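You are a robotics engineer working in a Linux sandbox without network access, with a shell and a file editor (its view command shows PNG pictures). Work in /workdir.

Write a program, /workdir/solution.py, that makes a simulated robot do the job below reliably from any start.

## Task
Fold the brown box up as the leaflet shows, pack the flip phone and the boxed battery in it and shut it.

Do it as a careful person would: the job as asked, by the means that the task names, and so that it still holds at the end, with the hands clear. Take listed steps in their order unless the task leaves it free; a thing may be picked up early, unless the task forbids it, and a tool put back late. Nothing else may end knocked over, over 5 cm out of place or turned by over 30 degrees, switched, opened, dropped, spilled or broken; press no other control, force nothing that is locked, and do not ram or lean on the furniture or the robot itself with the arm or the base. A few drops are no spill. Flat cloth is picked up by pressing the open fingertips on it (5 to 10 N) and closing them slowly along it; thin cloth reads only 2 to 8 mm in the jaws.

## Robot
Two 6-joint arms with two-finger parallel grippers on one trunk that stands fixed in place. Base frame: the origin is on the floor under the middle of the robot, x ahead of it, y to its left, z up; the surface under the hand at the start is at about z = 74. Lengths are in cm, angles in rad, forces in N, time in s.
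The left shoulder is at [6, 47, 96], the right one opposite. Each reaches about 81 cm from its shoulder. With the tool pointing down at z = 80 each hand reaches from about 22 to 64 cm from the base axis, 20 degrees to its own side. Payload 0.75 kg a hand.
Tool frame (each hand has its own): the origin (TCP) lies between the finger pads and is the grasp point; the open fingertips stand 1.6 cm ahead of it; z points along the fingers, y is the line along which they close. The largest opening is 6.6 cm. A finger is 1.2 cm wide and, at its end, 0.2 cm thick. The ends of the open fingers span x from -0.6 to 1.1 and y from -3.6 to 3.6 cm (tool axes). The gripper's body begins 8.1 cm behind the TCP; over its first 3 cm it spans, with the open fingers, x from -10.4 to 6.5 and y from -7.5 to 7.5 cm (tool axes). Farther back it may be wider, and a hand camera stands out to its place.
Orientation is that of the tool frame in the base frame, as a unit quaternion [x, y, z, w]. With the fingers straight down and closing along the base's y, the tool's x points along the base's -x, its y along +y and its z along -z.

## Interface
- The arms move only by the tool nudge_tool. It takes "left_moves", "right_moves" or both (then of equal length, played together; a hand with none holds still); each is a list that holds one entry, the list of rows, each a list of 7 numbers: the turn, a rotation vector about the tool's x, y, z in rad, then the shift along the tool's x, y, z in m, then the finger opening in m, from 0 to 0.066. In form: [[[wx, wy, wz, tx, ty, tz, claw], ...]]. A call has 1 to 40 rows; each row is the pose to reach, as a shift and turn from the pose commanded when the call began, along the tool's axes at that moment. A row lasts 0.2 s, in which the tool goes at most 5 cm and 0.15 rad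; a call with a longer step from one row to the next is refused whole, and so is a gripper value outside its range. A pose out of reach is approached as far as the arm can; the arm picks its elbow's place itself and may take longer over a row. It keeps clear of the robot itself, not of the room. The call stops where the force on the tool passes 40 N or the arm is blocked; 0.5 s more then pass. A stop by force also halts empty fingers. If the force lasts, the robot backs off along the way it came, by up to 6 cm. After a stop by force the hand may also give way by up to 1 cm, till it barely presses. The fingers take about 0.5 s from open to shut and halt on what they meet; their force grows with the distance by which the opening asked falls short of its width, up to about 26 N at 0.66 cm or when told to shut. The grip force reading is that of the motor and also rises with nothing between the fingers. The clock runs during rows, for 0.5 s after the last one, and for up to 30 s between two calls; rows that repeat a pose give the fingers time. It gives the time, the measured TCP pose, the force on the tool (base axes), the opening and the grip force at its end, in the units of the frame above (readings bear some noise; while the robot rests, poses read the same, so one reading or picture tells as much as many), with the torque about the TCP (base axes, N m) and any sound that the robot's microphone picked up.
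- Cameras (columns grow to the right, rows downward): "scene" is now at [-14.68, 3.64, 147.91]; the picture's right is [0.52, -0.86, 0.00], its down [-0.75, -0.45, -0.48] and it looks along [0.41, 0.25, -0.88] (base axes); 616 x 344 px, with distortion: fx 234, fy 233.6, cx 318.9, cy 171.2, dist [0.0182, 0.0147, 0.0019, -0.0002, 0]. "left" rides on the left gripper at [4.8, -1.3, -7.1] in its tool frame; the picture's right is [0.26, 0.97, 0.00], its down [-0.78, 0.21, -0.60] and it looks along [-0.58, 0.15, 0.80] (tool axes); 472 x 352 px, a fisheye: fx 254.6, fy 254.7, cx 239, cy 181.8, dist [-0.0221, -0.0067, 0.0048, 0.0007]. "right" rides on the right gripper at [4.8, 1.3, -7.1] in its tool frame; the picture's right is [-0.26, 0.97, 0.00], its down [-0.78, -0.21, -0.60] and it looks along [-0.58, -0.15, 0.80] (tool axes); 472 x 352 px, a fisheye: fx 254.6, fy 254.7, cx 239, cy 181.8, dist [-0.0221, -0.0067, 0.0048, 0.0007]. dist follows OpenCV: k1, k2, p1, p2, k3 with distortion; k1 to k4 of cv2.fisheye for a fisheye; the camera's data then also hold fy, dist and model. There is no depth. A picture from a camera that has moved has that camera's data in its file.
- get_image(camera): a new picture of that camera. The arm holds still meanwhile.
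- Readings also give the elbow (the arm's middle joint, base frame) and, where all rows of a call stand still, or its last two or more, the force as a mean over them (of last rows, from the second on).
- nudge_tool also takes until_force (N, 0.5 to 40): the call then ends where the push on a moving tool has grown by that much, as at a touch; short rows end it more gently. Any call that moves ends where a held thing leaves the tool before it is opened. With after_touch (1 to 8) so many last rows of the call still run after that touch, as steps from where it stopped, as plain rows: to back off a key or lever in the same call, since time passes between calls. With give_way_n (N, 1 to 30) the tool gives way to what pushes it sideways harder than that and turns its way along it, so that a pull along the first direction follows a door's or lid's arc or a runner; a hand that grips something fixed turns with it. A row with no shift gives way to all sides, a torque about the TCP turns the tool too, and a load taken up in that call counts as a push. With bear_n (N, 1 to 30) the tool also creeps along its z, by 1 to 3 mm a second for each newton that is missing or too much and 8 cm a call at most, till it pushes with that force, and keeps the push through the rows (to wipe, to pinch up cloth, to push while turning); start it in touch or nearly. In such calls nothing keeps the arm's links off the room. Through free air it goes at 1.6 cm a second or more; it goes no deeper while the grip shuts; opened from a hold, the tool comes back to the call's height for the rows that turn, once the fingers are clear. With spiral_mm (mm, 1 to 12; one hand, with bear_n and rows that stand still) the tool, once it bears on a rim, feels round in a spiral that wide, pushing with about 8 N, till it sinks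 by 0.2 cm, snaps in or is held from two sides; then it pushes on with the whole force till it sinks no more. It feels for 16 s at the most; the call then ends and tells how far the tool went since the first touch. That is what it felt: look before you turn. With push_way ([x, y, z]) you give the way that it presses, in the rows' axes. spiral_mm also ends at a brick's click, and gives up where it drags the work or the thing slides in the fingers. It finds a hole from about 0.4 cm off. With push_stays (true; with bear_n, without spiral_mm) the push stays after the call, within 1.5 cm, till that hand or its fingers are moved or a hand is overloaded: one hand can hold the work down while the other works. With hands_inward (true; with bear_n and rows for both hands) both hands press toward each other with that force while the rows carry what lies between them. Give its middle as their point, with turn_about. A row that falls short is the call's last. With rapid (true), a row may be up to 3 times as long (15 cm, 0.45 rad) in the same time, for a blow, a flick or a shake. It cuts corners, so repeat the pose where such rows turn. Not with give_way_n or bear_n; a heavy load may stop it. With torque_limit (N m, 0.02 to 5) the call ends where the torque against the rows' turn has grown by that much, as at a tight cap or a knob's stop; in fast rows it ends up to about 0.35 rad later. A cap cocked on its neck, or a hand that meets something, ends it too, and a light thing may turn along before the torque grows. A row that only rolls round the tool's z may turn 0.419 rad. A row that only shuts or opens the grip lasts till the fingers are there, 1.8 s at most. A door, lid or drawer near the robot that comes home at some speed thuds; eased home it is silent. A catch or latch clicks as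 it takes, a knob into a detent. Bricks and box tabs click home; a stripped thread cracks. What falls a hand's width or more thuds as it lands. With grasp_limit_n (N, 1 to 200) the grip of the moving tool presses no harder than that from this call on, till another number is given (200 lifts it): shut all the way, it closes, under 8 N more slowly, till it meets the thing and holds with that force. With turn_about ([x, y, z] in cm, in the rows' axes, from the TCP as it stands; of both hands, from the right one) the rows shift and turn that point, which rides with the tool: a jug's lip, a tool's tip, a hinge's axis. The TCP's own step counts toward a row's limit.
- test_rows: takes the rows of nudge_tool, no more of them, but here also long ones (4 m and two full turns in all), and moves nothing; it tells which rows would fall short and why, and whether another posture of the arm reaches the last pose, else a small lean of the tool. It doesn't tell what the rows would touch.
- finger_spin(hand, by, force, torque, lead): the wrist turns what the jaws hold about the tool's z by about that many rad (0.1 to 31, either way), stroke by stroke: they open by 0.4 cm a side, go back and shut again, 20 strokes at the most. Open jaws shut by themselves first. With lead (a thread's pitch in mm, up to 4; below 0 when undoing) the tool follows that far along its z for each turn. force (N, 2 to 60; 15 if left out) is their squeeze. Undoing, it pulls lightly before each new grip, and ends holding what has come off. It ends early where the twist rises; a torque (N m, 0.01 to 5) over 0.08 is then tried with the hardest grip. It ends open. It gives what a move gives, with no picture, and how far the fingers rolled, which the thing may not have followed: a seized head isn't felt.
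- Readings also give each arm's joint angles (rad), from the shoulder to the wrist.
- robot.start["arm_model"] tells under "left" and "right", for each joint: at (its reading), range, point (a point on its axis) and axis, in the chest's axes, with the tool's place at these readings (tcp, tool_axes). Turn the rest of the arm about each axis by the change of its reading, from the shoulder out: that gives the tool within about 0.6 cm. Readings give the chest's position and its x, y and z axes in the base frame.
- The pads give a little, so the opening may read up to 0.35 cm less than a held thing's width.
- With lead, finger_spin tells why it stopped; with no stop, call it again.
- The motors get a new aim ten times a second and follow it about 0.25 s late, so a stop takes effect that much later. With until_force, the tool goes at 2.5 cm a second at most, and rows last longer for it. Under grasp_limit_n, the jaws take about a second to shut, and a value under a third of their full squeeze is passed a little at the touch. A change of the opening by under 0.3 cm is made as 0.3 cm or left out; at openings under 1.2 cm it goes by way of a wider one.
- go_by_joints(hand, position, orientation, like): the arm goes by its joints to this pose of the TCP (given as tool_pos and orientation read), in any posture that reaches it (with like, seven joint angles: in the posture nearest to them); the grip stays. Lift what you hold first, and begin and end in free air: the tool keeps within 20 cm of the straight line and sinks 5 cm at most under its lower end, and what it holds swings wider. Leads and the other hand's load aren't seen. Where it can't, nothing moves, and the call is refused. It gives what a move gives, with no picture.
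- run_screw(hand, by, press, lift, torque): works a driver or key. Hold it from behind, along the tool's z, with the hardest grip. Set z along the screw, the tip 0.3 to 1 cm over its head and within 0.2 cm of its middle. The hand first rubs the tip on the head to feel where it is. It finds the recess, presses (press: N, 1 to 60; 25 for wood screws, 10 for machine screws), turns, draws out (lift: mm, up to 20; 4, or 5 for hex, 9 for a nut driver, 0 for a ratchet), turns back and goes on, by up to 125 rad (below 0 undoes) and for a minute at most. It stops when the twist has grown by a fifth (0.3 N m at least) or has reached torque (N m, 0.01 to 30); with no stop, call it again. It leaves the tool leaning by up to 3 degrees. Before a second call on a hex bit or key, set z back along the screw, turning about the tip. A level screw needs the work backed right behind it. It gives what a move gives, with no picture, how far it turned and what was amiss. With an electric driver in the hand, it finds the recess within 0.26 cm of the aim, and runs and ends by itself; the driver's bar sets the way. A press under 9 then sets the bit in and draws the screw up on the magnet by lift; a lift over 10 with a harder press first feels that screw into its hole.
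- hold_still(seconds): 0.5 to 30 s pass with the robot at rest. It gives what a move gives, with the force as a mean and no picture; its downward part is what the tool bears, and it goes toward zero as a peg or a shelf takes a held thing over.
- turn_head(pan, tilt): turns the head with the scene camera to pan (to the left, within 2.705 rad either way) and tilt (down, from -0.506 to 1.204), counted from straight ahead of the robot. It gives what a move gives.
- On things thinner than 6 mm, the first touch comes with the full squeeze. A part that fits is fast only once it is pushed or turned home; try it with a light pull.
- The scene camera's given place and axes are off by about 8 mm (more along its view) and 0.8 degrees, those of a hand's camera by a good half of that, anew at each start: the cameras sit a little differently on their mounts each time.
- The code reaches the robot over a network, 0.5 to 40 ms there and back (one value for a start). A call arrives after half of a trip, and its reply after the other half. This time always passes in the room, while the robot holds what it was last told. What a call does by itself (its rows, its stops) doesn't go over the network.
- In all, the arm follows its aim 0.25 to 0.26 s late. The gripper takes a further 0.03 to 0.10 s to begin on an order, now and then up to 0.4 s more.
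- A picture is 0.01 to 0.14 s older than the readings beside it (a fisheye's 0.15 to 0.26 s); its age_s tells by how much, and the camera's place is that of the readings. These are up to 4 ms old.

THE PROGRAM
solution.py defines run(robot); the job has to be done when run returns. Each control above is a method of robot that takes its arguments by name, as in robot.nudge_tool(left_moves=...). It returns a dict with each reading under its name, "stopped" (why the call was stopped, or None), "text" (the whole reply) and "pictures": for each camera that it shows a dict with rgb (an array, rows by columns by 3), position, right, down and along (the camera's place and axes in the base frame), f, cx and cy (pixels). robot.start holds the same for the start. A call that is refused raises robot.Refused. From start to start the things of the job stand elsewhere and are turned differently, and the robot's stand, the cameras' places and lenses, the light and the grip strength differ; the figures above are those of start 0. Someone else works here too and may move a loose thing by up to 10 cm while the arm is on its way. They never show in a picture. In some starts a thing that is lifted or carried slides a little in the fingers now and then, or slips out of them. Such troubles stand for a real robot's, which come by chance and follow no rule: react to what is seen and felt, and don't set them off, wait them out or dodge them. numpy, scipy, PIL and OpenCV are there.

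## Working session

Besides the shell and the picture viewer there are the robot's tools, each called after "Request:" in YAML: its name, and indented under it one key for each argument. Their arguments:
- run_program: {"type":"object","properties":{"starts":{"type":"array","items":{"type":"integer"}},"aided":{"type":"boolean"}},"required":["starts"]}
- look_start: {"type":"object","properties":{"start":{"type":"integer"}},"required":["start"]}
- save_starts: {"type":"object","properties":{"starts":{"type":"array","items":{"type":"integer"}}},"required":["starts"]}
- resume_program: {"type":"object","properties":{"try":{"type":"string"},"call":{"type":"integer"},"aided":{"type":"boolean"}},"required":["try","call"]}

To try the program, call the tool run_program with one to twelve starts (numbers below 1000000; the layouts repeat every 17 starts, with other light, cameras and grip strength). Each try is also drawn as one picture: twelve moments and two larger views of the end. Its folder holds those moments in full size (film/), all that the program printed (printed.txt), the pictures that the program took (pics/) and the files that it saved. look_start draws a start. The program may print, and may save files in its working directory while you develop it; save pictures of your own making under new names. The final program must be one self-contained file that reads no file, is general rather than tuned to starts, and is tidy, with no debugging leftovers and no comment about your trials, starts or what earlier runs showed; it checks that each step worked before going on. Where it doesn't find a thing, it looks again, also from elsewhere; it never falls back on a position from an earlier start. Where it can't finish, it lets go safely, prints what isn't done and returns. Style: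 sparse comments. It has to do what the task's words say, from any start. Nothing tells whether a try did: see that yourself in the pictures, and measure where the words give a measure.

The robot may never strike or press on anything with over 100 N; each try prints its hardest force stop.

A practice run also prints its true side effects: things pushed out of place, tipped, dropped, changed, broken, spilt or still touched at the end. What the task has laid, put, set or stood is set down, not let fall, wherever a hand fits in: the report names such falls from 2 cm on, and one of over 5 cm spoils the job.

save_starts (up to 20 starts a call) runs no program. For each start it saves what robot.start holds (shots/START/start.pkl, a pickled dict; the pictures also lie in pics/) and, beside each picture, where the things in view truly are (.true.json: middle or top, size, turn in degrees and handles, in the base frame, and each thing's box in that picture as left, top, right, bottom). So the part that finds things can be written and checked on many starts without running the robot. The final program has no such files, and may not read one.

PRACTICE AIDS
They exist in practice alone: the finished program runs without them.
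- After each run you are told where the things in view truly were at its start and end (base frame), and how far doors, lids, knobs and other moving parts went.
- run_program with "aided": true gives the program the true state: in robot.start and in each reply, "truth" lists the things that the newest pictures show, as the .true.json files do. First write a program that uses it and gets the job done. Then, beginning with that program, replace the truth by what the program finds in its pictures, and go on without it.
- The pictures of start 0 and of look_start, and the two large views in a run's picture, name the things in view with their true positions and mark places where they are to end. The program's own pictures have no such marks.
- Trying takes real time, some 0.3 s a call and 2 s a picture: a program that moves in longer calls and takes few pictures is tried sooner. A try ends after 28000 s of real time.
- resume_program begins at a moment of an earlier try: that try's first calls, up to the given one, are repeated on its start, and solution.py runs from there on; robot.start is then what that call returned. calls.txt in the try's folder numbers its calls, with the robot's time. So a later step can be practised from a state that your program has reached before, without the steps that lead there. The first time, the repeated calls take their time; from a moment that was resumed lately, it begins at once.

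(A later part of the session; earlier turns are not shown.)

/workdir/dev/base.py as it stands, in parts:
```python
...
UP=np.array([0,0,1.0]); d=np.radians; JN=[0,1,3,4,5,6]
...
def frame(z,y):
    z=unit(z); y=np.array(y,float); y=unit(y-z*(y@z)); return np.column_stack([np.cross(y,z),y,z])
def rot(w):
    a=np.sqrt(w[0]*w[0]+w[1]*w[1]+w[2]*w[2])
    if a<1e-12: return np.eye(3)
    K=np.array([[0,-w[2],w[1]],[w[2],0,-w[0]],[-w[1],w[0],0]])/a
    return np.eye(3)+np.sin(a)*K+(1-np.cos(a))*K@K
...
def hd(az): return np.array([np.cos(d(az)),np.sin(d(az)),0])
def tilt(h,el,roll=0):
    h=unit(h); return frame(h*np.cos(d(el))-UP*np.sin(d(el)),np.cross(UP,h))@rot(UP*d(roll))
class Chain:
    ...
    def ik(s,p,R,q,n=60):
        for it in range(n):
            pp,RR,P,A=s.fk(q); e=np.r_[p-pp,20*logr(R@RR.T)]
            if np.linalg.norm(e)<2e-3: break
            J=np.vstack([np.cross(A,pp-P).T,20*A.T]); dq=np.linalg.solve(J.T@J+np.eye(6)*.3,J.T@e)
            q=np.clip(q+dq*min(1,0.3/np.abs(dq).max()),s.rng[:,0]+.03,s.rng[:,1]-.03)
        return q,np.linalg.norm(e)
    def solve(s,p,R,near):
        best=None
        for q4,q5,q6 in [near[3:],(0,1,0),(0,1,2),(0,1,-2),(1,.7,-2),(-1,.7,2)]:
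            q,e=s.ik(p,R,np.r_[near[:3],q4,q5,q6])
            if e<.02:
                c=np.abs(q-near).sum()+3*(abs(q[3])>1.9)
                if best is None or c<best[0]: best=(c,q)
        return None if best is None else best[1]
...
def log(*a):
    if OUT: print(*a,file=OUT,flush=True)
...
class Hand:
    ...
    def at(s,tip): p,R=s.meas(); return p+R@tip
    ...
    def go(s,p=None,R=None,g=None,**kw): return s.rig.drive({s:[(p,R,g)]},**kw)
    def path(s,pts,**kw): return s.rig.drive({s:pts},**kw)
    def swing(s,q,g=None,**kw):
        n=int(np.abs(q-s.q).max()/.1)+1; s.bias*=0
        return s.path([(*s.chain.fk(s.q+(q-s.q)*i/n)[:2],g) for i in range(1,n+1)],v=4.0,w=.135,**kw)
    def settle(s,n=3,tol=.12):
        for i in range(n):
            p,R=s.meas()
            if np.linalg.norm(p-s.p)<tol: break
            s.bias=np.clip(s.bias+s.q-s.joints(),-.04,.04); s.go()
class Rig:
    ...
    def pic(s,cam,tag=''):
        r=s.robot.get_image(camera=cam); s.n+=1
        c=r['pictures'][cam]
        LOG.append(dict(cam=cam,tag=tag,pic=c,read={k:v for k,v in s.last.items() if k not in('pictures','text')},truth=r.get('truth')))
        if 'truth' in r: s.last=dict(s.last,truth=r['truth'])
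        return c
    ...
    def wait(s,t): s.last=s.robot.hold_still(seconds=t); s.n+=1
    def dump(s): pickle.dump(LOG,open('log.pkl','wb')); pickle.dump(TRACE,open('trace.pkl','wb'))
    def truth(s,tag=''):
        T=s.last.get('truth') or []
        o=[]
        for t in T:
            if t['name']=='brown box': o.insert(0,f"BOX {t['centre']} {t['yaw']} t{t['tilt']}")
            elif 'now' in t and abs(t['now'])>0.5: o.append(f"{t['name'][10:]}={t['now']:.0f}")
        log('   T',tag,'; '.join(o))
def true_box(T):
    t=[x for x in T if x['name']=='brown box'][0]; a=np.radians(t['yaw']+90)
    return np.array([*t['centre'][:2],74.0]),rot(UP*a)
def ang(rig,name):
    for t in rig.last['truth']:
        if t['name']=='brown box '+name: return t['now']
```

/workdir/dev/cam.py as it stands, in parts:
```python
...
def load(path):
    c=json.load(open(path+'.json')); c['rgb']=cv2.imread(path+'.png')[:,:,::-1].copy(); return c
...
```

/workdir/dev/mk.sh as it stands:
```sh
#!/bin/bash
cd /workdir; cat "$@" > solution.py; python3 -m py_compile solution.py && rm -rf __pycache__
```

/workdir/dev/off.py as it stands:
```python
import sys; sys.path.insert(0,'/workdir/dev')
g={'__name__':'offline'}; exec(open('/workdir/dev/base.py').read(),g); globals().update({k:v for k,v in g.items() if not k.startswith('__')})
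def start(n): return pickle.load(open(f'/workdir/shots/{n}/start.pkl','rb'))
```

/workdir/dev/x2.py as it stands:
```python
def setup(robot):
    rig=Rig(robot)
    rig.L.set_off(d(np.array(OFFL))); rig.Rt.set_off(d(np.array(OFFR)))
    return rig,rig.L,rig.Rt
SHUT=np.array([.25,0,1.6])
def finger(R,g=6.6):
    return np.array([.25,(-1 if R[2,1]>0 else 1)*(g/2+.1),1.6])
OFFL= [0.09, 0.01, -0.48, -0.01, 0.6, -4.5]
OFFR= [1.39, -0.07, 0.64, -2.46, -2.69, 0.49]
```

View /workdir/runs/008_start2/film.png

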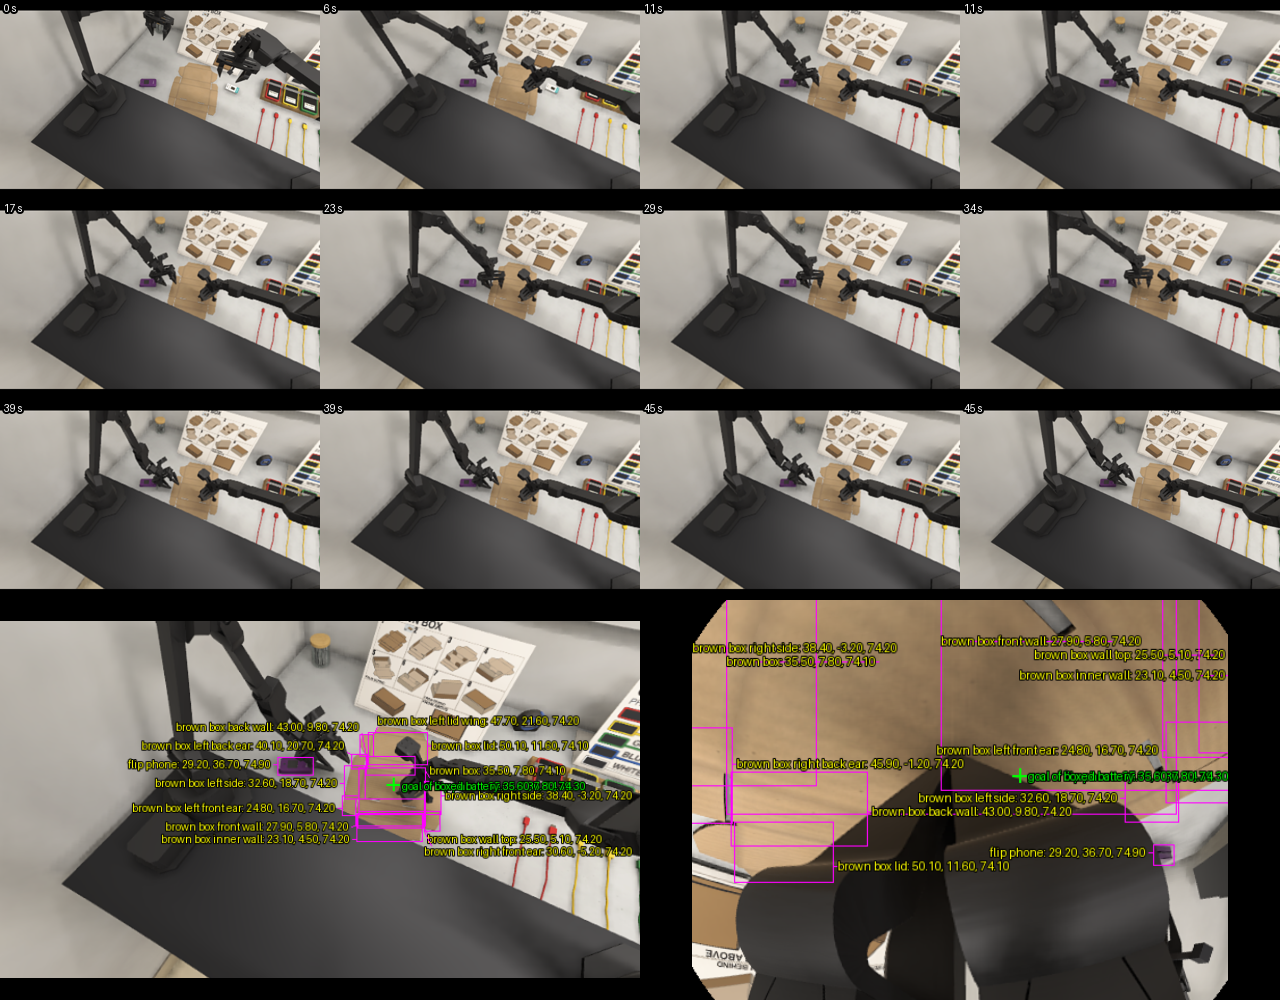

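```bash
cd /workdir; sed -i "s/extra=\[l for l in s.last\['text'\].split('\\\\n') if not l.startswith(('t:','left_','right_','chest','head pan','left joints','right joints'))\]/extra=[l for l in s.last['text'].split('\\\\n') if l.strip() and not l.startswith(('t:','left_','right_','chest','head pan','left joints','right joints','stops so far'))]/" dev/base.py; grep -n "extra=" dev/base.py; grep '^   !' runs/008_start2/out.txt | sort | uniq -c | head; cat > dev/e8.py <<'E'
def run(robot):
    rig,L,Rr=setup(robot)
    o,B=true_box(robot.start['truth']); U,V=B[:,0],B[:,1]
    W=lambda u,v,z:o+B@[u,v,z]
    try:
        R0=frame(-UP,V)
        def P(v,z,phi,g,gg=None):
            R=rot(U*d(phi))@R0
            return (W(0,v,z)-R@np.array([.25,-g/2,1.6]),R,g if gg is None else gg)
        def tips(tag):
            g=rig.last['left_gripper_width']
            log('   tips',tag,B.T@(L.at(np.array([.25,-g/2,1.6]))-o),B.T@(L.at(np.array([.25,g/2,1.6]))-o),'g',g,rig.last['left_gripper_force']); rig.truth()
        p,R,_=P(7.4,8,-2.5,6.6)
        L.swing(L.chain.solve(p,R,L.q)); log(L.q)
        for lim,press in [(5,.3),(10,.5),(20,.8)]:
            o,B=true_box(rig.last['truth'] if rig.n>3 else robot.start['truth'])
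            L.path([P(7.4,4,-2.5,6.6),P(7.4,1.2,-2.5,6.6)]); L.settle(); tips('above')
            L.path([P(7.4,.45-press,-2.5,6.6)],v=.4); tips('down'); rig.pic('left')
            L.path([P(7.4,.45-press,-2.5,6.6,5.0)],hold=4,grasp_limit_n=lim); tips('closed'); rig.pic('left')
            g=rig.last['left_gripper_width']; v=7.4+(6.6-g)/2
            L.path([P(v,.45-press,12,g,4.0)],w=.06); tips('12'); rig.pic('left')
            L.path([P(v,.45-press,30,g,3.5)],w=.08); tips('30'); rig.pic('left')
            L.path([P(v,4,30,g,6.6)]); tips('off')
            if ang(rig,'left side')>2: break
    finally: rig.dump()
E
dev/mk.sh dev/base.py dev/x2.py dev/e8.py
```

```text
101:            extra=[l for l in s.last['text'].split('\n') if l.strip() and not l.startswith(('t:','left_','right_','chest','head pan','left joints','right joints','stops so far'))]
      7    ! stops so far: 1, the hardest at 46 N
      1    ! stops so far: 1, the hardest at 46 N | stopped in row 4 (left hand): the force on the tool passed its limit at 46 N (the readings are from after the stop); the commanded pose is now the measured one
      7    ! stops so far: 2, the hardest at 46 N
      1    ! stops so far: 2, the hardest at 46 N | stopped in row 5 (left hand): the force on the tool passed its limit at 40 N (the readings are from after the stop); the commanded pose is now the measured one
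      7    ! stops so far: 3, the hardest at 46 N
      1    ! stops so far: 3, the hardest at 46 N | stopped in row 6 (left hand): the force on the tool passed its limit at 40 N (the readings are from after the stop); the commanded pose is now the measured one
      2    ! stops so far: 4, the hardest at 46 N
      1    ! stops so far: 4, the hardest at 46 N | stopped in row 5 (left hand): the force on the tool passed its limit at 40 N (the readings are from after the stop); the commanded pose is now the measured one
```

Request:
run_program:
  starts: [2]
  aided: true

```text
start 2: the program ran to its end; ended at 33 s after 25 calls; force stops 0; side effects: none; picture: runs/009_start2/film.png
truly, at the start (base frame, cm): brown box middle [34.9, 9.5, 74.1], turned -78.0 degrees; flip phone middle [29.2, 36.7, 74.9], turned -63.0 degrees; brown box inside top [35.1, 9.5, 74.3], turned -78.0 degrees; boxed battery middle [47.9, -9.3, 74.8], turned 177.0 degrees; brown box right side middle [37.3, -1.6, 74.1], turned to 0.0 degrees (shut 90.0, open 0.0); brown box right front ear middle [29.5, -3.3, 74.1], turned to -0.0 degrees (shut 90.0, open 0.0); brown box right back ear middle [44.9, 0.1, 74.1], turned to 0.0 degrees (shut 90.0, open 0.0); brown box front wall middle [27.2, 7.8, 74.1], turned to -0.0 degrees (shut 90.0, open 0.0); brown box wall top middle [24.8, 7.3, 74.1], turned to -0.0 degrees (shut 90.0, open 0.0); brown box left lid wing middle [47.7, 22.8, 74.1], turned to 0.0 degrees (shut 90.0, open 0.0); brown box inner wall middle [22.4, 6.7, 74.1], turned to -0.0 degrees (shut 90.0, open 0.0); brown box left back ear middle [40.1, 22.2, 74.1], turned to 0.0 degrees (shut 90.0, open 0.0); brown box back wall middle [42.5, 11.1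, 74.1], turned to -0.0 degrees (shut 90.0, open 0.0); brown box right lid wing middle [52.1, 2.7, 74.1], turned to 0.0 degrees (shut 90.0, open 0.0); brown box left side middle [32.5, 20.5, 74.1], turned to 0.0 degrees (shut 90.0, open 0.0); brown box lid middle [49.7, 12.7, 74.1], turned to -0.0 degrees (shut 90.0, open 0.0)
truly, at the end (base frame, cm): brown box middle [34.9, 9.2, 74.1], turned -78.0 degrees; flip phone middle [29.2, 36.7, 74.9], turned -63.0 degrees; brown box inside top [35.1, 9.2, 74.3], turned -78.0 degrees; boxed battery middle [47.9, -9.3, 74.8], turned 177.0 degrees; brown box left side middle [32.5, 20.2, 74.7], turned to 14.8 degrees (shut 90.0, open 0.0); brown box left back ear middle [40.1, 21.8, 74.7], turned to 0.8 degrees (shut 90.0, open 0.0); brown box left front ear middle [24.7, 18.5, 74.7], turned to 0.3 degrees (shut 90.0, open 0.0); brown box front wall middle [27.2, 7.6, 74.2], turned to 0.5 degrees (shut 90.0, open 0.0); brown box back wall middle [42.5, 10.9, 74.2], turned to 0.2 degrees (shut 90.0, open 0.0); brown box wall top middle [24.8, 7.0, 74.2], turned to -0.0 degrees (shut 90.0, open 0.0); brown box left lid wing middle [47.8, 22.5, 74.2], turned to 0.0 degrees (shut 90.0, open 0.0); brown box inner wall middle [22.4, 6.5, 74.2], turned to -0.0 degrees (shut 90.0, open 0.0); brown box lid middle [49.7, 12.4, 74.2], turned to -0.2 degrees (shut 90.0, open 0.0); brown box right side middle [37.3, -1.9, 74.2], turned to 0.1 degrees (shut 90.0, open 0.0); brown box right front ear middle [29.4, -3.5, 74.2], turned to 0.5 degrees (shut 90.0, open 0.0); brown box right back ear middle [44.9, -0.2, 74.2], turned to 0.6 degrees (shut 90.0, open 0.0)
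truly, parts that move: brown box right side turns from 90 (shut) to 0 (open) degrees: 0 at the start, 0 to 0.1 on the way, 0.1 at the end; brown box right front ear turns from 90 (shut) to 0 (open) degrees: -0 at the start, -0 to 0.5 on the way, 0.5 at the end; brown box right back ear turns from 90 (shut) to 0 (open) degrees: 0 at the start, 0 to 0.6 on the way, 0.6 at the end; brown box front wall turns from 90 (shut) to 0 (open) degrees: -0 at the start, -0 to 0.5 on the way, 0.5 at the end; brown box wall top turns from 90 (shut) to 0 (open) degrees: -0 at the start, -0 to -0 on the way, -0 at the end; brown box left lid wing turns from 90 (shut) to 0 (open) degrees: 0 at the start, 0 to 0 on the way, 0 at the end; brown box inner wall turns from 90 (shut) to 0 (open) degrees: -0 at the start, -0 to -0 on the way, -0 at the end; brown box left back ear turns from 90 (shut) to 0 (open) degrees: 0 at the start, 0 to 0.9 on the way, 0.8 at the end
```

```bash
cd /workdir; cat $(ls -d runs/* | tail -1)/out.txt | cut -c1-200
```

```text
#1 l [32.91 20.08 83.46] err [0.65 0.11 0.56] [ 0.1 -1.  -0.2] F [ 0.6 -0.6  2.5] g 6.6 
[0.77 0.3  1.98 0.03 0.83 0.96]
#2 l [32.91 20.08 76.65] err [0.7  0.13 0.57] [ 0.1 -1.   0.2] F [ 2.3 -1.1  2.4] g 6.6 
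#3 l [32.91 20.08 76.65] err [ 0.13 -0.04 -0.08] [-0.  -0.2  0.1] F [ 0.5 -0.9  2.4] g 6.6 
#4 l [32.91 20.08 76.65] err [-0.    0.07 -0.23] [0.  0.2 0.1] F [ 3.7 -1.7  1.7] g 6.6 
#5 l [32.91 20.08 76.65] err [-0.15  0.11 -0.27] [ 0.2  0.4 -0.1] F [ 2.3 -1.6  0.2] g 6.6 
   tips above [-0.14  7.55  0.91] [-0.13 14.15  0.66] g 6.6 0.1
   T  BOX [34.9, 9.5, 74.1] -78.0 t0
#6 l [32.91 20.08 75.6 ] err [-0.07  0.04  0.31] [-0.1  0.1  0.1] F [1.4 1.1 8.8] g 6.6 
   tips down [-0.06  7.45  0.46] [-0.07 14.05  0.17] g 6.6 0.0
   T  BOX [34.9, 9.5, 74.1] -78.0 t0
#8 l [32.91 20.08 75.6 ] err [-0.03  0.04  0.31] [-0.  -0.1 -0.2] F [ 1.1  2.4 11.8] g 5.44 
   tips closed [-0.03  8.03  0.43] [-0.01 13.46  0.19] g 5.44 7.2
   T  BOX [34.9, 9.5, 74.1] -78.0 t0
#10 l [33.   19.63 76.28] err [-0.22 -0.    0.15] [-0.4  0.  -0.5] F [-3.6  3.2  6.1] g 4.08 
   tips 12 [-0.23  8.68  0.45] [-0.2  12.68  1.28] g 4.08 0.1
   T  BOX [34.6, 9.9, 74.1] -78.0 t0
#12 l [33.16 18.88 76.9 ] err [-0.43  0.13 -0.11] [-0.1  1.1 -0.3] F [-3.8  6.7  4.2] g 3.37 
   tips 30 [-0.44  9.1   0.56] [-0.39 12.01  2.25] g 3.37 0.2
   T  BOX [34.4, 10.1, 74.1] -78.0 t0
#14 l [33.16 18.88 80.75] err [-0.63  0.45 -1.16] [1.3 1.6 0.2] F [ 2.4 -1.7 -4.8] g 6.6 
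   tips off [-0.58  8.13  2.5 ] [-0.53 13.75  5.96] g 6.6 0.1
   T  BOX [34.7, 9.4, 74.1] -78.0 t0; left back ear=1; right back ear=1
#15 l [32.71 19.98 76.65] err [-0.29 -0.34  0.22] [ 0.1  0.3 -0.3] F [ 0.7 -1.8  2.9] g 6.6 
#16 l [32.71 19.98 76.65] err [-0.   -0.06 -0.05] [-0.4 -0.3 -0.2] F [ 1.1 -2.2  3.2] g 6.6 
   tips above [-0.02  7.33  1.17] [-0.   13.93  0.84] g 6.6 0.1
   T  BOX [34.7, 9.4, 74.1] -78.0 t0; left back ear=1; right back ear=1
#17 l [32.71 19.98 75.4 ] err [-0.01  0.01  0.52] [-0.3 -0.4 -0.2] F [-2.8  0.7 19.2] g 6.6 
   tips down [-0.01  7.4   0.49] [ 0.01 13.99  0.15] g 6.6 1.4
   T  BOX [34.7, 9.4, 74.1] -78.0 t0; left back ear=1; right back ear=1
#19 l [32.71 19.98 75.4 ] err [0.01 0.21 0.49] [-0.2 -0.2  0.2] F [-4.1  4.1 19.3] g 5.58 
   tips closed [0.07 8.11 0.43] [ 0.05 13.68  0.16] g 5.58 7.5
   T  BOX [34.7, 9.6, 74.1] -78.0 t0; left back ear=1; right back ear=1
#21 l [32.8  19.53 76.1 ] err [0.01 0.16 0.44] [-0.8 -0.2  0.1] F [-6.4  7.  16.4] g 5.47 
   tips 12 [0.05 8.09 0.43] [ 0.04 13.45  1.49] g 5.47 8.5
   T  BOX [34.7, 9.6, 74.1] -78.0 t0; left side=19; left back ear=1; right back ear=1
#23 l [32.96 18.77 76.73] err [0.01 0.3  0.41] [-0.3  0.5 -0.2] F [-5.3  5.6 15.8] g 4.83 
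   tips 30 [0.04 8.52 0.55] [ 0.08 12.71  2.95] g 4.83 4.4
   T  BOX [34.7, 9.6, 74.1] -78.0 t0; left side=40; left back ear=1; right back ear=1
#25 l [32.96 18.77 80.78] err [-0.23  0.58 -1.44] [0.7 1.1 0.2] F [ 2.6 -3.  -3.7] g 6.6 
   tips off [-0.14  8.13  2.28] [-0.11 13.8   5.67] g 6.6 0.0
   T  BOX [34.9, 9.2, 74.1] -78.0 t0; left side=15; left back ear=1; right back ear=1
```

```bash
cd /workdir
cat > dev/p1.py <<'E'
def pose_for(hand,H,n,sgn):
    a=np.cross(n,UP); R0=frame(-UP,sgn*n)
    def P(s,z,phi,g,gg=None):
        R=rot(a*d(phi))@R0
        return (H+n*s+UP*z-R@np.array([.25,-sgn*g/2,1.6]),R,g if gg is None else max(gg,0))
    return P
def ratchet(rig,hand,name,H,n,Lf,sgn,phis,press=.55,lim=10):
    P=pose_for(hand,H,n,sgn); s=Lf+.55-6.6; z=.45-press
    def tips(tag):
        g=rig.last[hand.side+'_gripper_width']; a,b=[hand.at(np.array([.25,k*sgn*g/2,1.6]))-H for k in(-1,1)]
        log('   tips',tag,np.array([a@n,a[2]]),np.array([b@n,b[2]]),'g',g,rig.last[hand.side+'_gripper_force']); rig.truth()
    th0=0
    for k,phi in enumerate(phis):
        f0=-2.3 if k==0 else 3
        hand.path([P(s,5 if k else 3,f0,6.6),P(s,1.2,f0,6.6)]); hand.settle(2,.15); tips('above')
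        if k: th0=ang(rig,name)
        hf=Lf*np.sin(d(th0))-(6*np.sin(d(f0)) if k else 0)
        G=lambda f:-s*np.cos(d(f))+np.sqrt(max(Lf**2-(hf-s*np.sin(d(f))*(f>0))**2,0))
        g=G(0)
        hand.path([P(s,z,f0,6.6)],v=.4); tips('down')
        hand.path([P(s,z,f0,g,g-.7)],hold=3,grasp_limit_n=lim); tips('closed')
        hand.path([P(s,z,f,G(f),G(f)-.8) for f in np.arange(5,phi+1,5)]); tips(f'rot{phi}')
        if k==len(phis)-1:
            hand.path([P(s,z,phi,g,g-.8) for g in np.linspace(G(phi),.3,6)],hold=3); tips('shut'); rig.pic(hand.side)
            g=rig.last[hand.side+'_gripper_width']
            hand.path([P(0,1,phi,0,4.)],hold=2); tips('open'); p,R,_=P(0,1,phi,0,4.); hand.go(p-R[:,2]*6); tips('off')
        else:
            hand.path([P(s,1.3,phi,6.0,6.6),P(s,1.3,3,6.6)]); tips('open')
E
cat > dev/e9.py <<'E'
def run(robot):
    rig,L,Rr=setup(robot)
    o,B=true_box(robot.start['truth']); U,V=B[:,0],B[:,1]
    W=lambda u,v,z:o+B@[u,v,z]
    try:
        H=W(0,9.15,0); p,R,_=pose_for(L,H,V,1)(-1.7,8,0,6.6)
        L.swing(L.chain.solve(p,R,L.q)); log(L.q)
        ratchet(rig,L,'left side',H,V,4.3,1,[35,30,30])
        rig.wait(20); rig.truth('20s')
    finally: rig.dump()
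E
sed -i 's/hand.path(\[P(s,5 if k else 3,f0,6.6),P(s,1.2,f0,6.6)\])/hand.path([P(s,1.2,f0,6.6)])/' dev/p1.py
dev/mk.sh dev/base.py dev/x2.py dev/p1.py dev/e9.py
cat > dev/out.sh <<'E'
#!/bin/bash
cd /workdir; f=$(ls -d runs/* | tail -1); echo $f; grep -E "${1:-.}" $f/out.txt | cut -c1-${2:-190}
E
chmod +x dev/out.sh
```

```text
(no output)
```

Request:
run_program:
  starts: [2]
  aided: true

```text
start 2: the program ran to its end; ended at 51 s after 25 calls; force stops 0; side effects: none; picture: runs/010_start2/film.png
truly, at the start (base frame, cm): brown box middle [34.9, 9.5, 74.1], turned -78.0 degrees; flip phone middle [29.2, 36.7, 74.9], turned -63.0 degrees; brown box inside top [35.1, 9.5, 74.3], turned -78.0 degrees; boxed battery middle [47.9, -9.3, 74.8], turned 177.0 degrees; brown box right side middle [37.3, -1.6, 74.1], turned to 0.0 degrees (shut 90.0, open 0.0); brown box right front ear middle [29.5, -3.3, 74.1], turned to -0.0 degrees (shut 90.0, open 0.0); brown box right back ear middle [44.9, 0.1, 74.1], turned to 0.0 degrees (shut 90.0, open 0.0); brown box front wall middle [27.2, 7.8, 74.1], turned to -0.0 degrees (shut 90.0, open 0.0); brown box wall top middle [24.8, 7.3, 74.1], turned to -0.0 degrees (shut 90.0, open 0.0); brown box left lid wing middle [47.7, 22.8, 74.1], turned to 0.0 degrees (shut 90.0, open 0.0); brown box inner wall middle [22.4, 6.7, 74.1], turned to -0.0 degrees (shut 90.0, open 0.0); brown box left back ear middle [40.1, 22.2, 74.1], turned to 0.0 degrees (shut 90.0, open 0.0); brown box back wall middle [42.5, 11.1, 74.1], turned to -0.0 degrees (shut 90.0, open 0.0); brown box right lid wing middle [52.1, 2.7, 74.1], turned to 0.0 degrees (shut 90.0, open 0.0); brown box left side middle [32.5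, 20.5, 74.1], turned to 0.0 degrees (shut 90.0, open 0.0); brown box lid middle [49.7, 12.7, 74.1], turned to -0.0 degrees (shut 90.0, open 0.0)
truly, at the end (base frame, cm): brown box middle [35.7, 7.8, 74.1], turned -76.0 degrees; flip phone middle [29.2, 36.7, 74.9], turned -63.0 degrees; brown box inside top [35.8, 7.8, 74.3], turned -76.0 degrees; boxed battery middle [47.9, -9.3, 74.8], turned 177.0 degrees; brown box left side middle [32.9, 18.6, 75.0], turned to 21.7 degrees (shut 90.0, open 0.0); brown box left back ear middle [40.4, 20.5, 74.9], turned to 0.0 degrees (shut 90.0, open 0.0); brown box left front ear middle [25.1, 16.6, 74.9], turned to 0.0 degrees (shut 90.0, open 0.0); brown box back wall middle [43.2, 9.7, 74.2], turned to 0.1 degrees (shut 90.0, open 0.0); brown box front wall middle [28.1, 5.8, 74.2], turned to 0.7 degrees (shut 90.0, open 0.0); brown box wall top middle [25.7, 5.2, 74.2], turned to -0.0 degrees (shut 90.0, open 0.0); brown box inner wall middle [23.3, 4.6, 74.2], turned to 0.0 degrees (shut 90.0, open 0.0); brown box left lid wing middle [48.0, 21.5, 74.2], turned to 0.1 degrees (shut 90.0, open 0.0); brown box lid middle [50.3, 11.5, 74.2], turned to -0.1 degrees (shut 90.0, open 0.0); brown box right side middle [38.4, -3.2, 74.2], turned to 0.1 degrees (shut 90.0, open 0.0); brown box right back ear middle [46.0, -1.3, 74.2], turned to 0.3 degrees (shut 90.0, open 0.0); brown box right front ear middle [30.7, -5.2, 74.2], turned to 0.9 degrees (shut 90.0, open 0.0)
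truly, parts that move: brown box right side turns from 90 (shut) to 0 (open) degrees: 0 at the start, 0 to 0.1 on the way, 0.1 at the end; brown box right front ear turns from 90 (shut) to 0 (open) degrees: -0 at the start, -0 to 0.9 on the way, 0.9 at the end; brown box right back ear turns from 90 (shut) to 0 (open) degrees: 0 at the start, 0 to 0.3 on the way, 0.3 at the end; brown box front wall turns from 90 (shut) to 0 (open) degrees: -0 at the start, -0 to 0.7 on the way, 0.7 at the end; brown box wall top turns from 90 (shut) to 0 (open) degrees: -0 at the start, -0 to -0 on the way, -0 at the end; brown box left lid wing turns from 90 (shut) to 0 (open) degrees: 0 at the start, 0 to 0.1 on the way, 0.1 at the end; brown box inner wall turns from 90 (shut) to 0 (open) degrees: -0 at the start, -0 to -0 on the way, 0 at the end; brown box left back ear turns from 90 (shut) to 0 (open) degrees: 0 at the start, 0 to 0.1 on the way, 0 at the end
```

```bash
cd /workdir; dev/out.sh
```

```text
runs/010_start2
#1 l [32.91 20.07 83.6 ] err [0.6  0.01 0.49] [ 0.  -1.  -0.2] F [ 0.6 -0.7  2.5] g 6.6 
[0.79 0.31 1.95 0.   0.88 0.99]
#2 l [32.91 20.08 76.67] err [ 0.51 -0.1   0.55] [ 0.2 -0.8 -0. ] F [ 1.5 -1.8  2.4] g 6.6 
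#3 l [32.91 20.08 76.67] err [ 0.12  0.02 -0.06] [-0.1 -0.3  0.1] F [ 0.7 -2.   2.8] g 6.6 
   tips above [-1.76  1.15] [4.83 0.87] g 6.6 0.1
   T  BOX [34.9, 9.5, 74.1] -78.0 t0
#4 l [32.91 20.08 75.37] err [0.12 0.03 0.54] [-0.1 -0.3  0.2] F [-2.7  0.4 19.5] g 6.6 
   tips down [-1.75  0.44] [4.84 0.16] g 6.6 0.0
   T  BOX [34.9, 9.5, 74.1] -78.0 t0
#5 l [32.96 19.81 75.38] err [0.07 0.34 0.52] [-0.1 -0.1  0.4] F [-4.7  6.7 21.5] g 6.15 
   tips closed [-1.49  0.42] [4.65 0.16] g 6.15 5.6
   T  BOX [34.9, 9.7, 74.1] -78.0 t0
#6 l [33.32 18.14 76.82] err [0.1  0.32 0.56] [-0.2  0.5  0.3] F [-5.1  7.6 20.7] g 5.2 
   tips rot35 [-1.29  0.58] [2.97 3.56] g 5.2 4.6
   T  BOX [34.9, 9.7, 74.1] -78.0 t0; left side=52
#7 l [32.94 19.93 77.07] err [-0.09  0.18 -0.79] [0.6 0.4 0.1] F [ 4.9 -4.3 -1.9] g 6.6 
   tips open [-1.54  0.47] [5.05 0.89] g 6.6 0.2
   T  BOX [34.9, 9.4, 74.1] -77.0 t0; left side=21
#8 l [32.94 19.93 76.97] err [-0.1   0.18 -0.7 ] [0.5 0.2 0.2] F [ 4.6 -4.9 -0.5] g 6.56 
#9 l [32.94 19.93 76.97] err [-0.26  0.18 -0.45] [ 0.4  0.6 -0.2] F [ 3.  -2.8 -5.1] g 6.6 
#10 l [32.94 19.93 76.97] err [ 0.03 -0.04  0.05] [-0.2 -0.2 -0.4] F [ 4.5 -4.1 -4.6] g 6.6 
   tips above [-1.8   1.26] [4.79 1.58] g 6.6 0.0
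   T  BOX [34.9, 9.4, 74.1] -77.0 t0; left side=21
#11 l [32.94 19.93 75.67] err [ 0.24 -0.27  0.84] [-1.  -0.7 -0.4] F [-1.7  1.4  2.6] g 6.6 
   tips down [-2.09  0.79] [4.51 1.01] g 6.6 0.0
   T  BOX [34.9, 9.4, 74.1] -77.0 t0; left side=21
#12 l [33.01 19.58 75.65] err [0.12 0.12 0.66] [-0.5 -0.3 -0. ] F [-4.5  4.6  2.4] g 5.1 
   tips closed [-1.29  0.61] [3.81 0.82] g 5.1 0.1
   T  BOX [34.9, 9.2, 74.1] -77.0 t0; left side=21
#13 l [33.3  18.24 76.6 ] err [0.03 0.14 0.57] [-0.8  0.3  0.1] F [-5.7  8.1  2.4] g 4.52 
   tips rot30 [-1.32  0.67] [2.62 2.88] g 4.52 0.0
   T  BOX [35.0, 8.8, 74.2] -77.0 t0; left side=21
#14 l [32.94 19.93 77.07] err [ 0.04 -0.17  0.18] [ 0.  -0.4  0.2] F [ 4.8 -5.3 -3.8] g 6.6 
   tips open [-1.93  1.48] [4.66 1.82] g 6.6 0.0
   T  BOX [35.2, 8.4, 74.1] -77.0 t0; left side=21
#15 l [32.94 19.93 76.97] err [ 0.02 -0.18  0.27] [-0.2 -0.4  0.2] F [ 4.3 -5.  -2.7] g 6.6 
#16 l [32.94 19.93 76.97] err [ 0.04 -0.17  0.27] [-0.4 -0.2 -0.4] F [ 1.9 -4.  -1.7] g 6.6 
#17 l [32.94 19.93 76.97] err [ 0.08 -0.09  0.24] [-0.4 -0.1 -0.1] F [-1.  -0.2  1.1] g 6.6 
   tips above [-1.87  1.46] [4.73 1.76] g 6.6 0.1
   T  BOX [35.2, 8.4, 74.1] -77.0 t0; left side=21
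#18 l [32.94 19.93 75.67] err [ 0.17 -0.03  0.52] [-0.3 -0.1 -0. ] F [ 0.  -0.8  6.1] g 6.6 
   tips down [-1.82  0.44] [4.77 0.75] g 6.6 0.0
   T  BOX [35.2, 8.4, 74.1] -77.0 t0; left side=21
#19 l [33.01 19.58 75.65] err [0.2  0.13 0.52] [-0.4 -0.3 -0. ] F [-3.9  3.4  4.9] g 5.17 
   tips closed [-1.33  0.46] [3.84 0.69] g 5.17 1.6
   T  BOX [35.1, 8.9, 74.1] -77.0 t0; left side=21
#20 l [33.3  18.24 76.6 ] err [0.18 0.43 0.43] [-0.6  0.7  0.1] F [-4.9  6.6  6.3] g 4.52 
   tips rot30 [-1.06  0.54] [2.87 2.77] g 4.52 0.1
   T  BOX [35.1, 8.9, 74.1] -77.0 t0; left side=22
#21 l [33.75 16.13 75.36] err [0.38 0.42 0.53] [-0.2  0.6  0.3] F [-2.2  5.1  7.9] g 0.0 
   tips shut [-1.29  0.51] [-1.29  0.51] g 0.0 22.7
   T  BOX [35.5, 8.5, 74.1] -77.0 t0; left side=22
#23 l [33.41 17.72 76.39] err [ 0.51 -0.38  0.5 ] [-1.2 -0.2 -0.1] F [  7.3 -10.5   5.4] g 3.98 
   tips open [-2.25  0.52] [1.24 2.44] g 3.98 0.1
   T  BOX [35.7, 7.7, 74.1] -76.0 t0; left side=22; front wall=1; right front ear=1
#24 l [34.03 14.79 81.58] err [-0.15  0.75 -1.01] [0.8 1.5 0.4] F [-1.4  2.8 -3.9] g 4.01 
   tips off [-3.92  4.17] [-0.49  6.24] g 4.01 0.0
   T  BOX [35.7, 7.8, 74.1] -76.0 t0; left side=22; front wall=1; right front ear=1
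   T 20s BOX [35.7, 7.8, 74.1] -76.0 t0; left side=22; front wall=1; right front ear=1
```

```bash
cd /workdir; cat > dev/fr.py <<'E'
from off import *
import sys
for run,st in [('007_start2',2),('006_start6',6),('006_start2',2)]:
    try: T=pickle.load(open(f'/workdir/runs/{run}/trace.pkl','rb'))
    except Exception as e: print(run,e); continue
    S=start(st)
    for side in('left','right'):
        c=Chain(S,side); prev=np.array(S[side+'_joint angles'])[JN]; print(run,side)
        for t in T:
            if t['side']!=side: continue
            r=t['read']; qm=c.ik(np.array(r[side+'_tool_pos']),Rot.from_quat(r[side+'_orientation']).as_matrix(),np.array(r[side+'_joint angles'])[JN],3)[0]
            e=t['q']-t['off']+t['bias']-qm
            print(np.degrees(qm).round(0),'dq',np.degrees(qm-prev).round(1),'e',np.degrees(e).round(2),np.array(r[side+'_contact_force'])); prev=qm
    break
E
cd dev; python3 fr.py | cut -c1-200
```

```text
007_start2 leftTraceback (most recent call last):
  File "/workdir/dev/fr.py", line 12, in <module>
    e=t['q']-t['off']+t['bias']-qm
             ~^^^^^^^
KeyError: 'off'
```

```bash
cd /workdir/dev; sed -i "s/t\['q'\]-t\['off'\]/t['q']-t.get('off',0)/" fr.py; python3 fr.py | cut -c1-200
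```

```text
007_start2 leftTraceback (most recent call last):
  File "/workdir/dev/fr.py", line 12, in <module>
    e=t['q']-t.get('off',0)+t['bias']-qm
                            ~^^^^^^^^
KeyError: 'bias'
```

```bash
cd /workdir; cat > dev/e10.py <<'E'
def run(robot):
    rig=Rig(robot); L,Rr=rig.L,rig.Rt; rng=np.random.default_rng(1)
    try:
        for h,c,az in((L,[38,27,90],-35),(Rr,[36,-6,90],55)):
            for k in range(5):
                R=tilt(hd(az+rng.uniform(-30,30)),rng.uniform(60,110) if h is L else rng.uniform(55,75),rng.uniform(-60,60)); p=np.array(c)+rng.uniform(-6,6,3)*[1,1,.5]
                q=h.chain.solve(p,R,h.q)
                if q is None: continue
                h.swing(q)
                for j in range(9):
                    s=[.2,.6,2.5][j%3]
                    try: h.go(h.p+rng.normal(0,s,3)*[1,1,.6],rot(rng.normal(0,s*.03,3))@h.R,v=[3,.5][k%2],hold=(j//3==1)*3)
                    except Unreachable: pass
            if h is L: L.go(np.array([33,37,102.]),tilt(hd(0),85))
    finally: rig.dump()
E
dev/mk.sh dev/base.py dev/e10.py
```

```text
(no output)
```

Request:
run_program:
  starts: [2,6]

```text
start 2: the program ran to its end; ended at 134 s after 101 calls; force stops 0; side effects: none; picture: runs/011_start2/film.png
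truly, at the start (base frame, cm): brown box middle [34.9, 9.5, 74.1], turned -78.0 degrees; flip phone middle [29.2, 36.7, 74.9], turned -63.0 degrees; brown box inside top [35.1, 9.5, 74.3], turned -78.0 degrees; boxed battery middle [47.9, -9.3, 74.8], turned 177.0 degrees; brown box right side middle [37.3, -1.6, 74.1], turned to 0.0 degrees (shut 90.0, open 0.0); brown box right front ear middle [29.5, -3.3, 74.1], turned to -0.0 degrees (shut 90.0, open 0.0); brown box right back ear middle [44.9, 0.1, 74.1], turned to 0.0 degrees (shut 90.0, open 0.0); brown box front wall middle [27.2, 7.8, 74.1], turned to -0.0 degrees (shut 90.0, open 0.0); brown box wall top middle [24.8, 7.3, 74.1], turned to -0.0 degrees (shut 90.0, open 0.0); brown box left lid wing middle [47.7, 22.8, 74.1], turned to 0.0 degrees (shut 90.0, open 0.0); brown box inner wall middle [22.4, 6.7, 74.1], turned to -0.0 degrees (shut 90.0, open 0.0); brown box left back ear middle [40.1, 22.2, 74.1], turned to 0.0 degrees (shut 90.0, open 0.0); brown box back wall middle [42.5, 11.1, 74.1], turned to -0.0 degrees (shut 90.0, open 0.0); brown box right lid wing middle [52.1, 2.7, 74.1], turned to 0.0 degrees (shut 90.0, open 0.0); brown box left side middle [32.5, 20.5, 74.1], turned to 0.0 degrees (shut 90.0, open 0.0); brown box lid middle [49.7, 12.7, 74.1], turned to -0.0 degrees (shut 90.0, open 0.0)
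truly, at the end (base frame, cm): brown box middle [34.9, 9.5, 74.1], turned -78.0 degrees; flip phone middle [29.2, 36.7, 74.9], turned -63.0 degrees; brown box inside top [35.1, 9.5, 74.3], turned -78.0 degrees; boxed battery middle [47.9, -9.3, 74.8], turned 177.0 degrees; red charging lead middle [29.0, -30.9, 74.2]; red small plug middle [42.1, -27.7, 74.4], turned -90.0 degrees; red large plug middle [42.2, -34.1, 74.4], turned -90.0 degrees; brown box right front ear middle [29.5, -3.3, 74.1], turned to -0.0 degrees (shut 90.0, open 0.0); brown box right side middle [37.3, -1.6, 74.1], turned to 0.0 degrees (shut 90.0, open 0.0); yellow small plug middle [42.1, -40.5, 74.4], turned -90.0 degrees; yellow charging lead middle [29.0, -43.7, 74.2]; brown box right back ear middle [44.9, 0.1, 74.1], turned to 0.0 degrees (shut 90.0, open 0.0); yellow large plug middle [42.2, -46.9, 74.4], turned -90.0 degrees; brown box front wall middle [27.2, 7.8, 74.1], turned to -0.0 degrees (shut 90.0, open 0.0); brown box wall top middle [24.8, 7.3, 74.1], turned to -0.0 degrees (shut 90.0, open 0.0); brown box inner wall middle [22.4, 6.7, 74.1], turned to -0.0 degrees (shut 90.0, open 0.0)
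truly, parts that move: brown box right side turns from 90 (shut) to 0 (open) degrees: 0 at the start, 0 to 0 on the way, 0 at the end; brown box right front ear turns from 90 (shut) to 0 (open) degrees: -0 at the start, -0 to -0 on the way, -0 at the end; brown box right back ear turns from 90 (shut) to 0 (open) degrees: 0 at the start, 0 to 0 on the way, 0 at the end; brown box front wall turns from 90 (shut) to 0 (open) degrees: -0 at the start, -0 to -0 on the way, -0 at the end; brown box wall top turns from 90 (shut) to 0 (open) degrees: -0 at the start, -0 to -0 on the way, -0 at the end; brown box left lid wing turns from 90 (shut) to 0 (open) degrees: 0 at the start, 0 to 0 on the way, 0 at the end; brown box inner wall turns from 90 (shut) to 0 (open) degrees: -0 at the start, -0 to -0 on the way, -0 at the end; brown box left back ear turns from 90 (shut) to 0 (open) degrees: 0 at the start, 0 to 0 on the way, 0 at the end

start 6: the program ran to its end; ended at 136 s after 101 calls; force stops 0; side effects: none; picture: runs/011_start6/film.png
truly, at the start (base frame, cm): brown box middle [37.3, 15.5, 74.1], turned -87.0 degrees; flip phone middle [42.1, 42.7, 74.9], turned -9.0 degrees; brown box inside top [37.5, 15.5, 74.3], turned -87.0 degrees; boxed battery middle [35.1, -5.7, 74.8], turned -18.0 degrees; brown box left side middle [36.7, 26.8, 74.1], turned to 0.0 degrees (shut 90.0, open 0.0); brown box right front ear middle [29.9, 3.8, 74.1], turned to -0.0 degrees (shut 90.0, open 0.0); brown box left front ear middle [28.7, 26.3, 74.1], turned to -0.0 degrees (shut 90.0, open 0.0); brown box left back ear middle [44.5, 27.2, 74.1], turned to 0.0 degrees (shut 90.0, open 0.0); brown box right side middle [37.9, 4.2, 74.1], turned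 to 0.0 degrees (shut 90.0, open 0.0); brown box wall top middle [27.0, 14.9, 74.1], turned to -0.0 degrees (shut 90.0, open 0.0); brown box front wall middle [29.5, 15.1, 74.1], turned to -0.0 degrees (shut 90.0, open 0.0); brown box inner wall middle [24.6, 14.8, 74.1], turned to -0.0 degrees (shut 90.0, open 0.0); brown box right back ear middle [45.7, 4.6, 74.1], turned to 0.0 degrees (shut 90.0, open 0.0); brown box left lid wing middle [52.1, 26.5, 74.1], turned to 0.0 degrees (shut 90.0, open 0.0); brown box back wall middle [45.1, 15.9, 74.1], turned to -0.0 degrees (shut 90.0, open 0.0); brown box right lid wing middle [53.2, 6.1, 74.1], turned to 0.0 degrees (shut 90.0, open 0.0)
truly, at the end (base frame, cm): brown box middle [37.3, 15.5, 74.1], turned -87.0 degrees; flip phone middle [42.1, 42.7, 74.9], turned -9.0 degrees; brown box inside top [37.5, 15.5, 74.3], turned -87.0 degrees; boxed battery middle [35.1, -5.7, 74.8], turned -18.0 degrees; red charging lead middle [34.0, -30.9, 74.2]; red small plug middle [47.1, -27.7, 74.4], turned -90.0 degrees; red large plug middle [47.2, -34.1, 74.4], turned -90.0 degrees; yellow charging lead middle [34.0, -43.7, 74.2]; brown box right front ear middle [29.9, 3.8, 74.1], turned to -0.0 degrees (shut 90.0, open 0.0); yellow small plug middle [47.1, -40.5, 74.4], turned -90.0 degrees; brown box right side middle [37.9, 4.2, 74.1], turned to 0.0 degrees (shut 90.0, open 0.0); brown box left side middle [36.7, 26.8, 74.1], turned to 0.0 degrees (shut 90.0, open 0.0); brown box left front ear middle [28.7, 26.3, 74.1], turned to -0.0 degrees (shut 90.0, open 0.0); brown box right back ear middle [45.7, 4.6, 74.1], turned to 0.0 degrees (shut 90.0, open 0.0); brown box left back ear middle [44.5, 27.2, 74.1], turned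 to 0.0 degrees (shut 90.0, open 0.0); yellow large plug middle [47.2, -46.9, 74.4], turned -90.0 degrees
truly, parts that move: brown box left side turns from 90 (shut) to 0 (open) degrees: 0 at the start, 0 to 0 on the way, 0 at the end; brown box right front ear turns from 90 (shut) to 0 (open) degrees: -0 at the start, -0 to -0 on the way, -0 at the end; brown box left front ear turns from 90 (shut) to 0 (open) degrees: -0 at the start, -0 to -0 on the way, -0 at the end; brown box left back ear turns from 90 (shut) to 0 (open) degrees: 0 at the start, 0 to 0 on the way, 0 at the end; brown box right side turns from 90 (shut) to 0 (open) degrees: 0 at the start, 0 to 0 on the way, 0 at the end; brown box wall top turns from 90 (shut) to 0 (open) degrees: -0 at the start, -0 to -0 on the way, -0 at the end; brown box front wall turns from 90 (shut) to 0 (open) degrees: -0 at the start, -0 to -0 on the way, -0 at the end; brown box inner wall turns from 90 (shut) to 0 (open) degrees: -0 at the start, -0 to -0 on the way, -0 at the end
```

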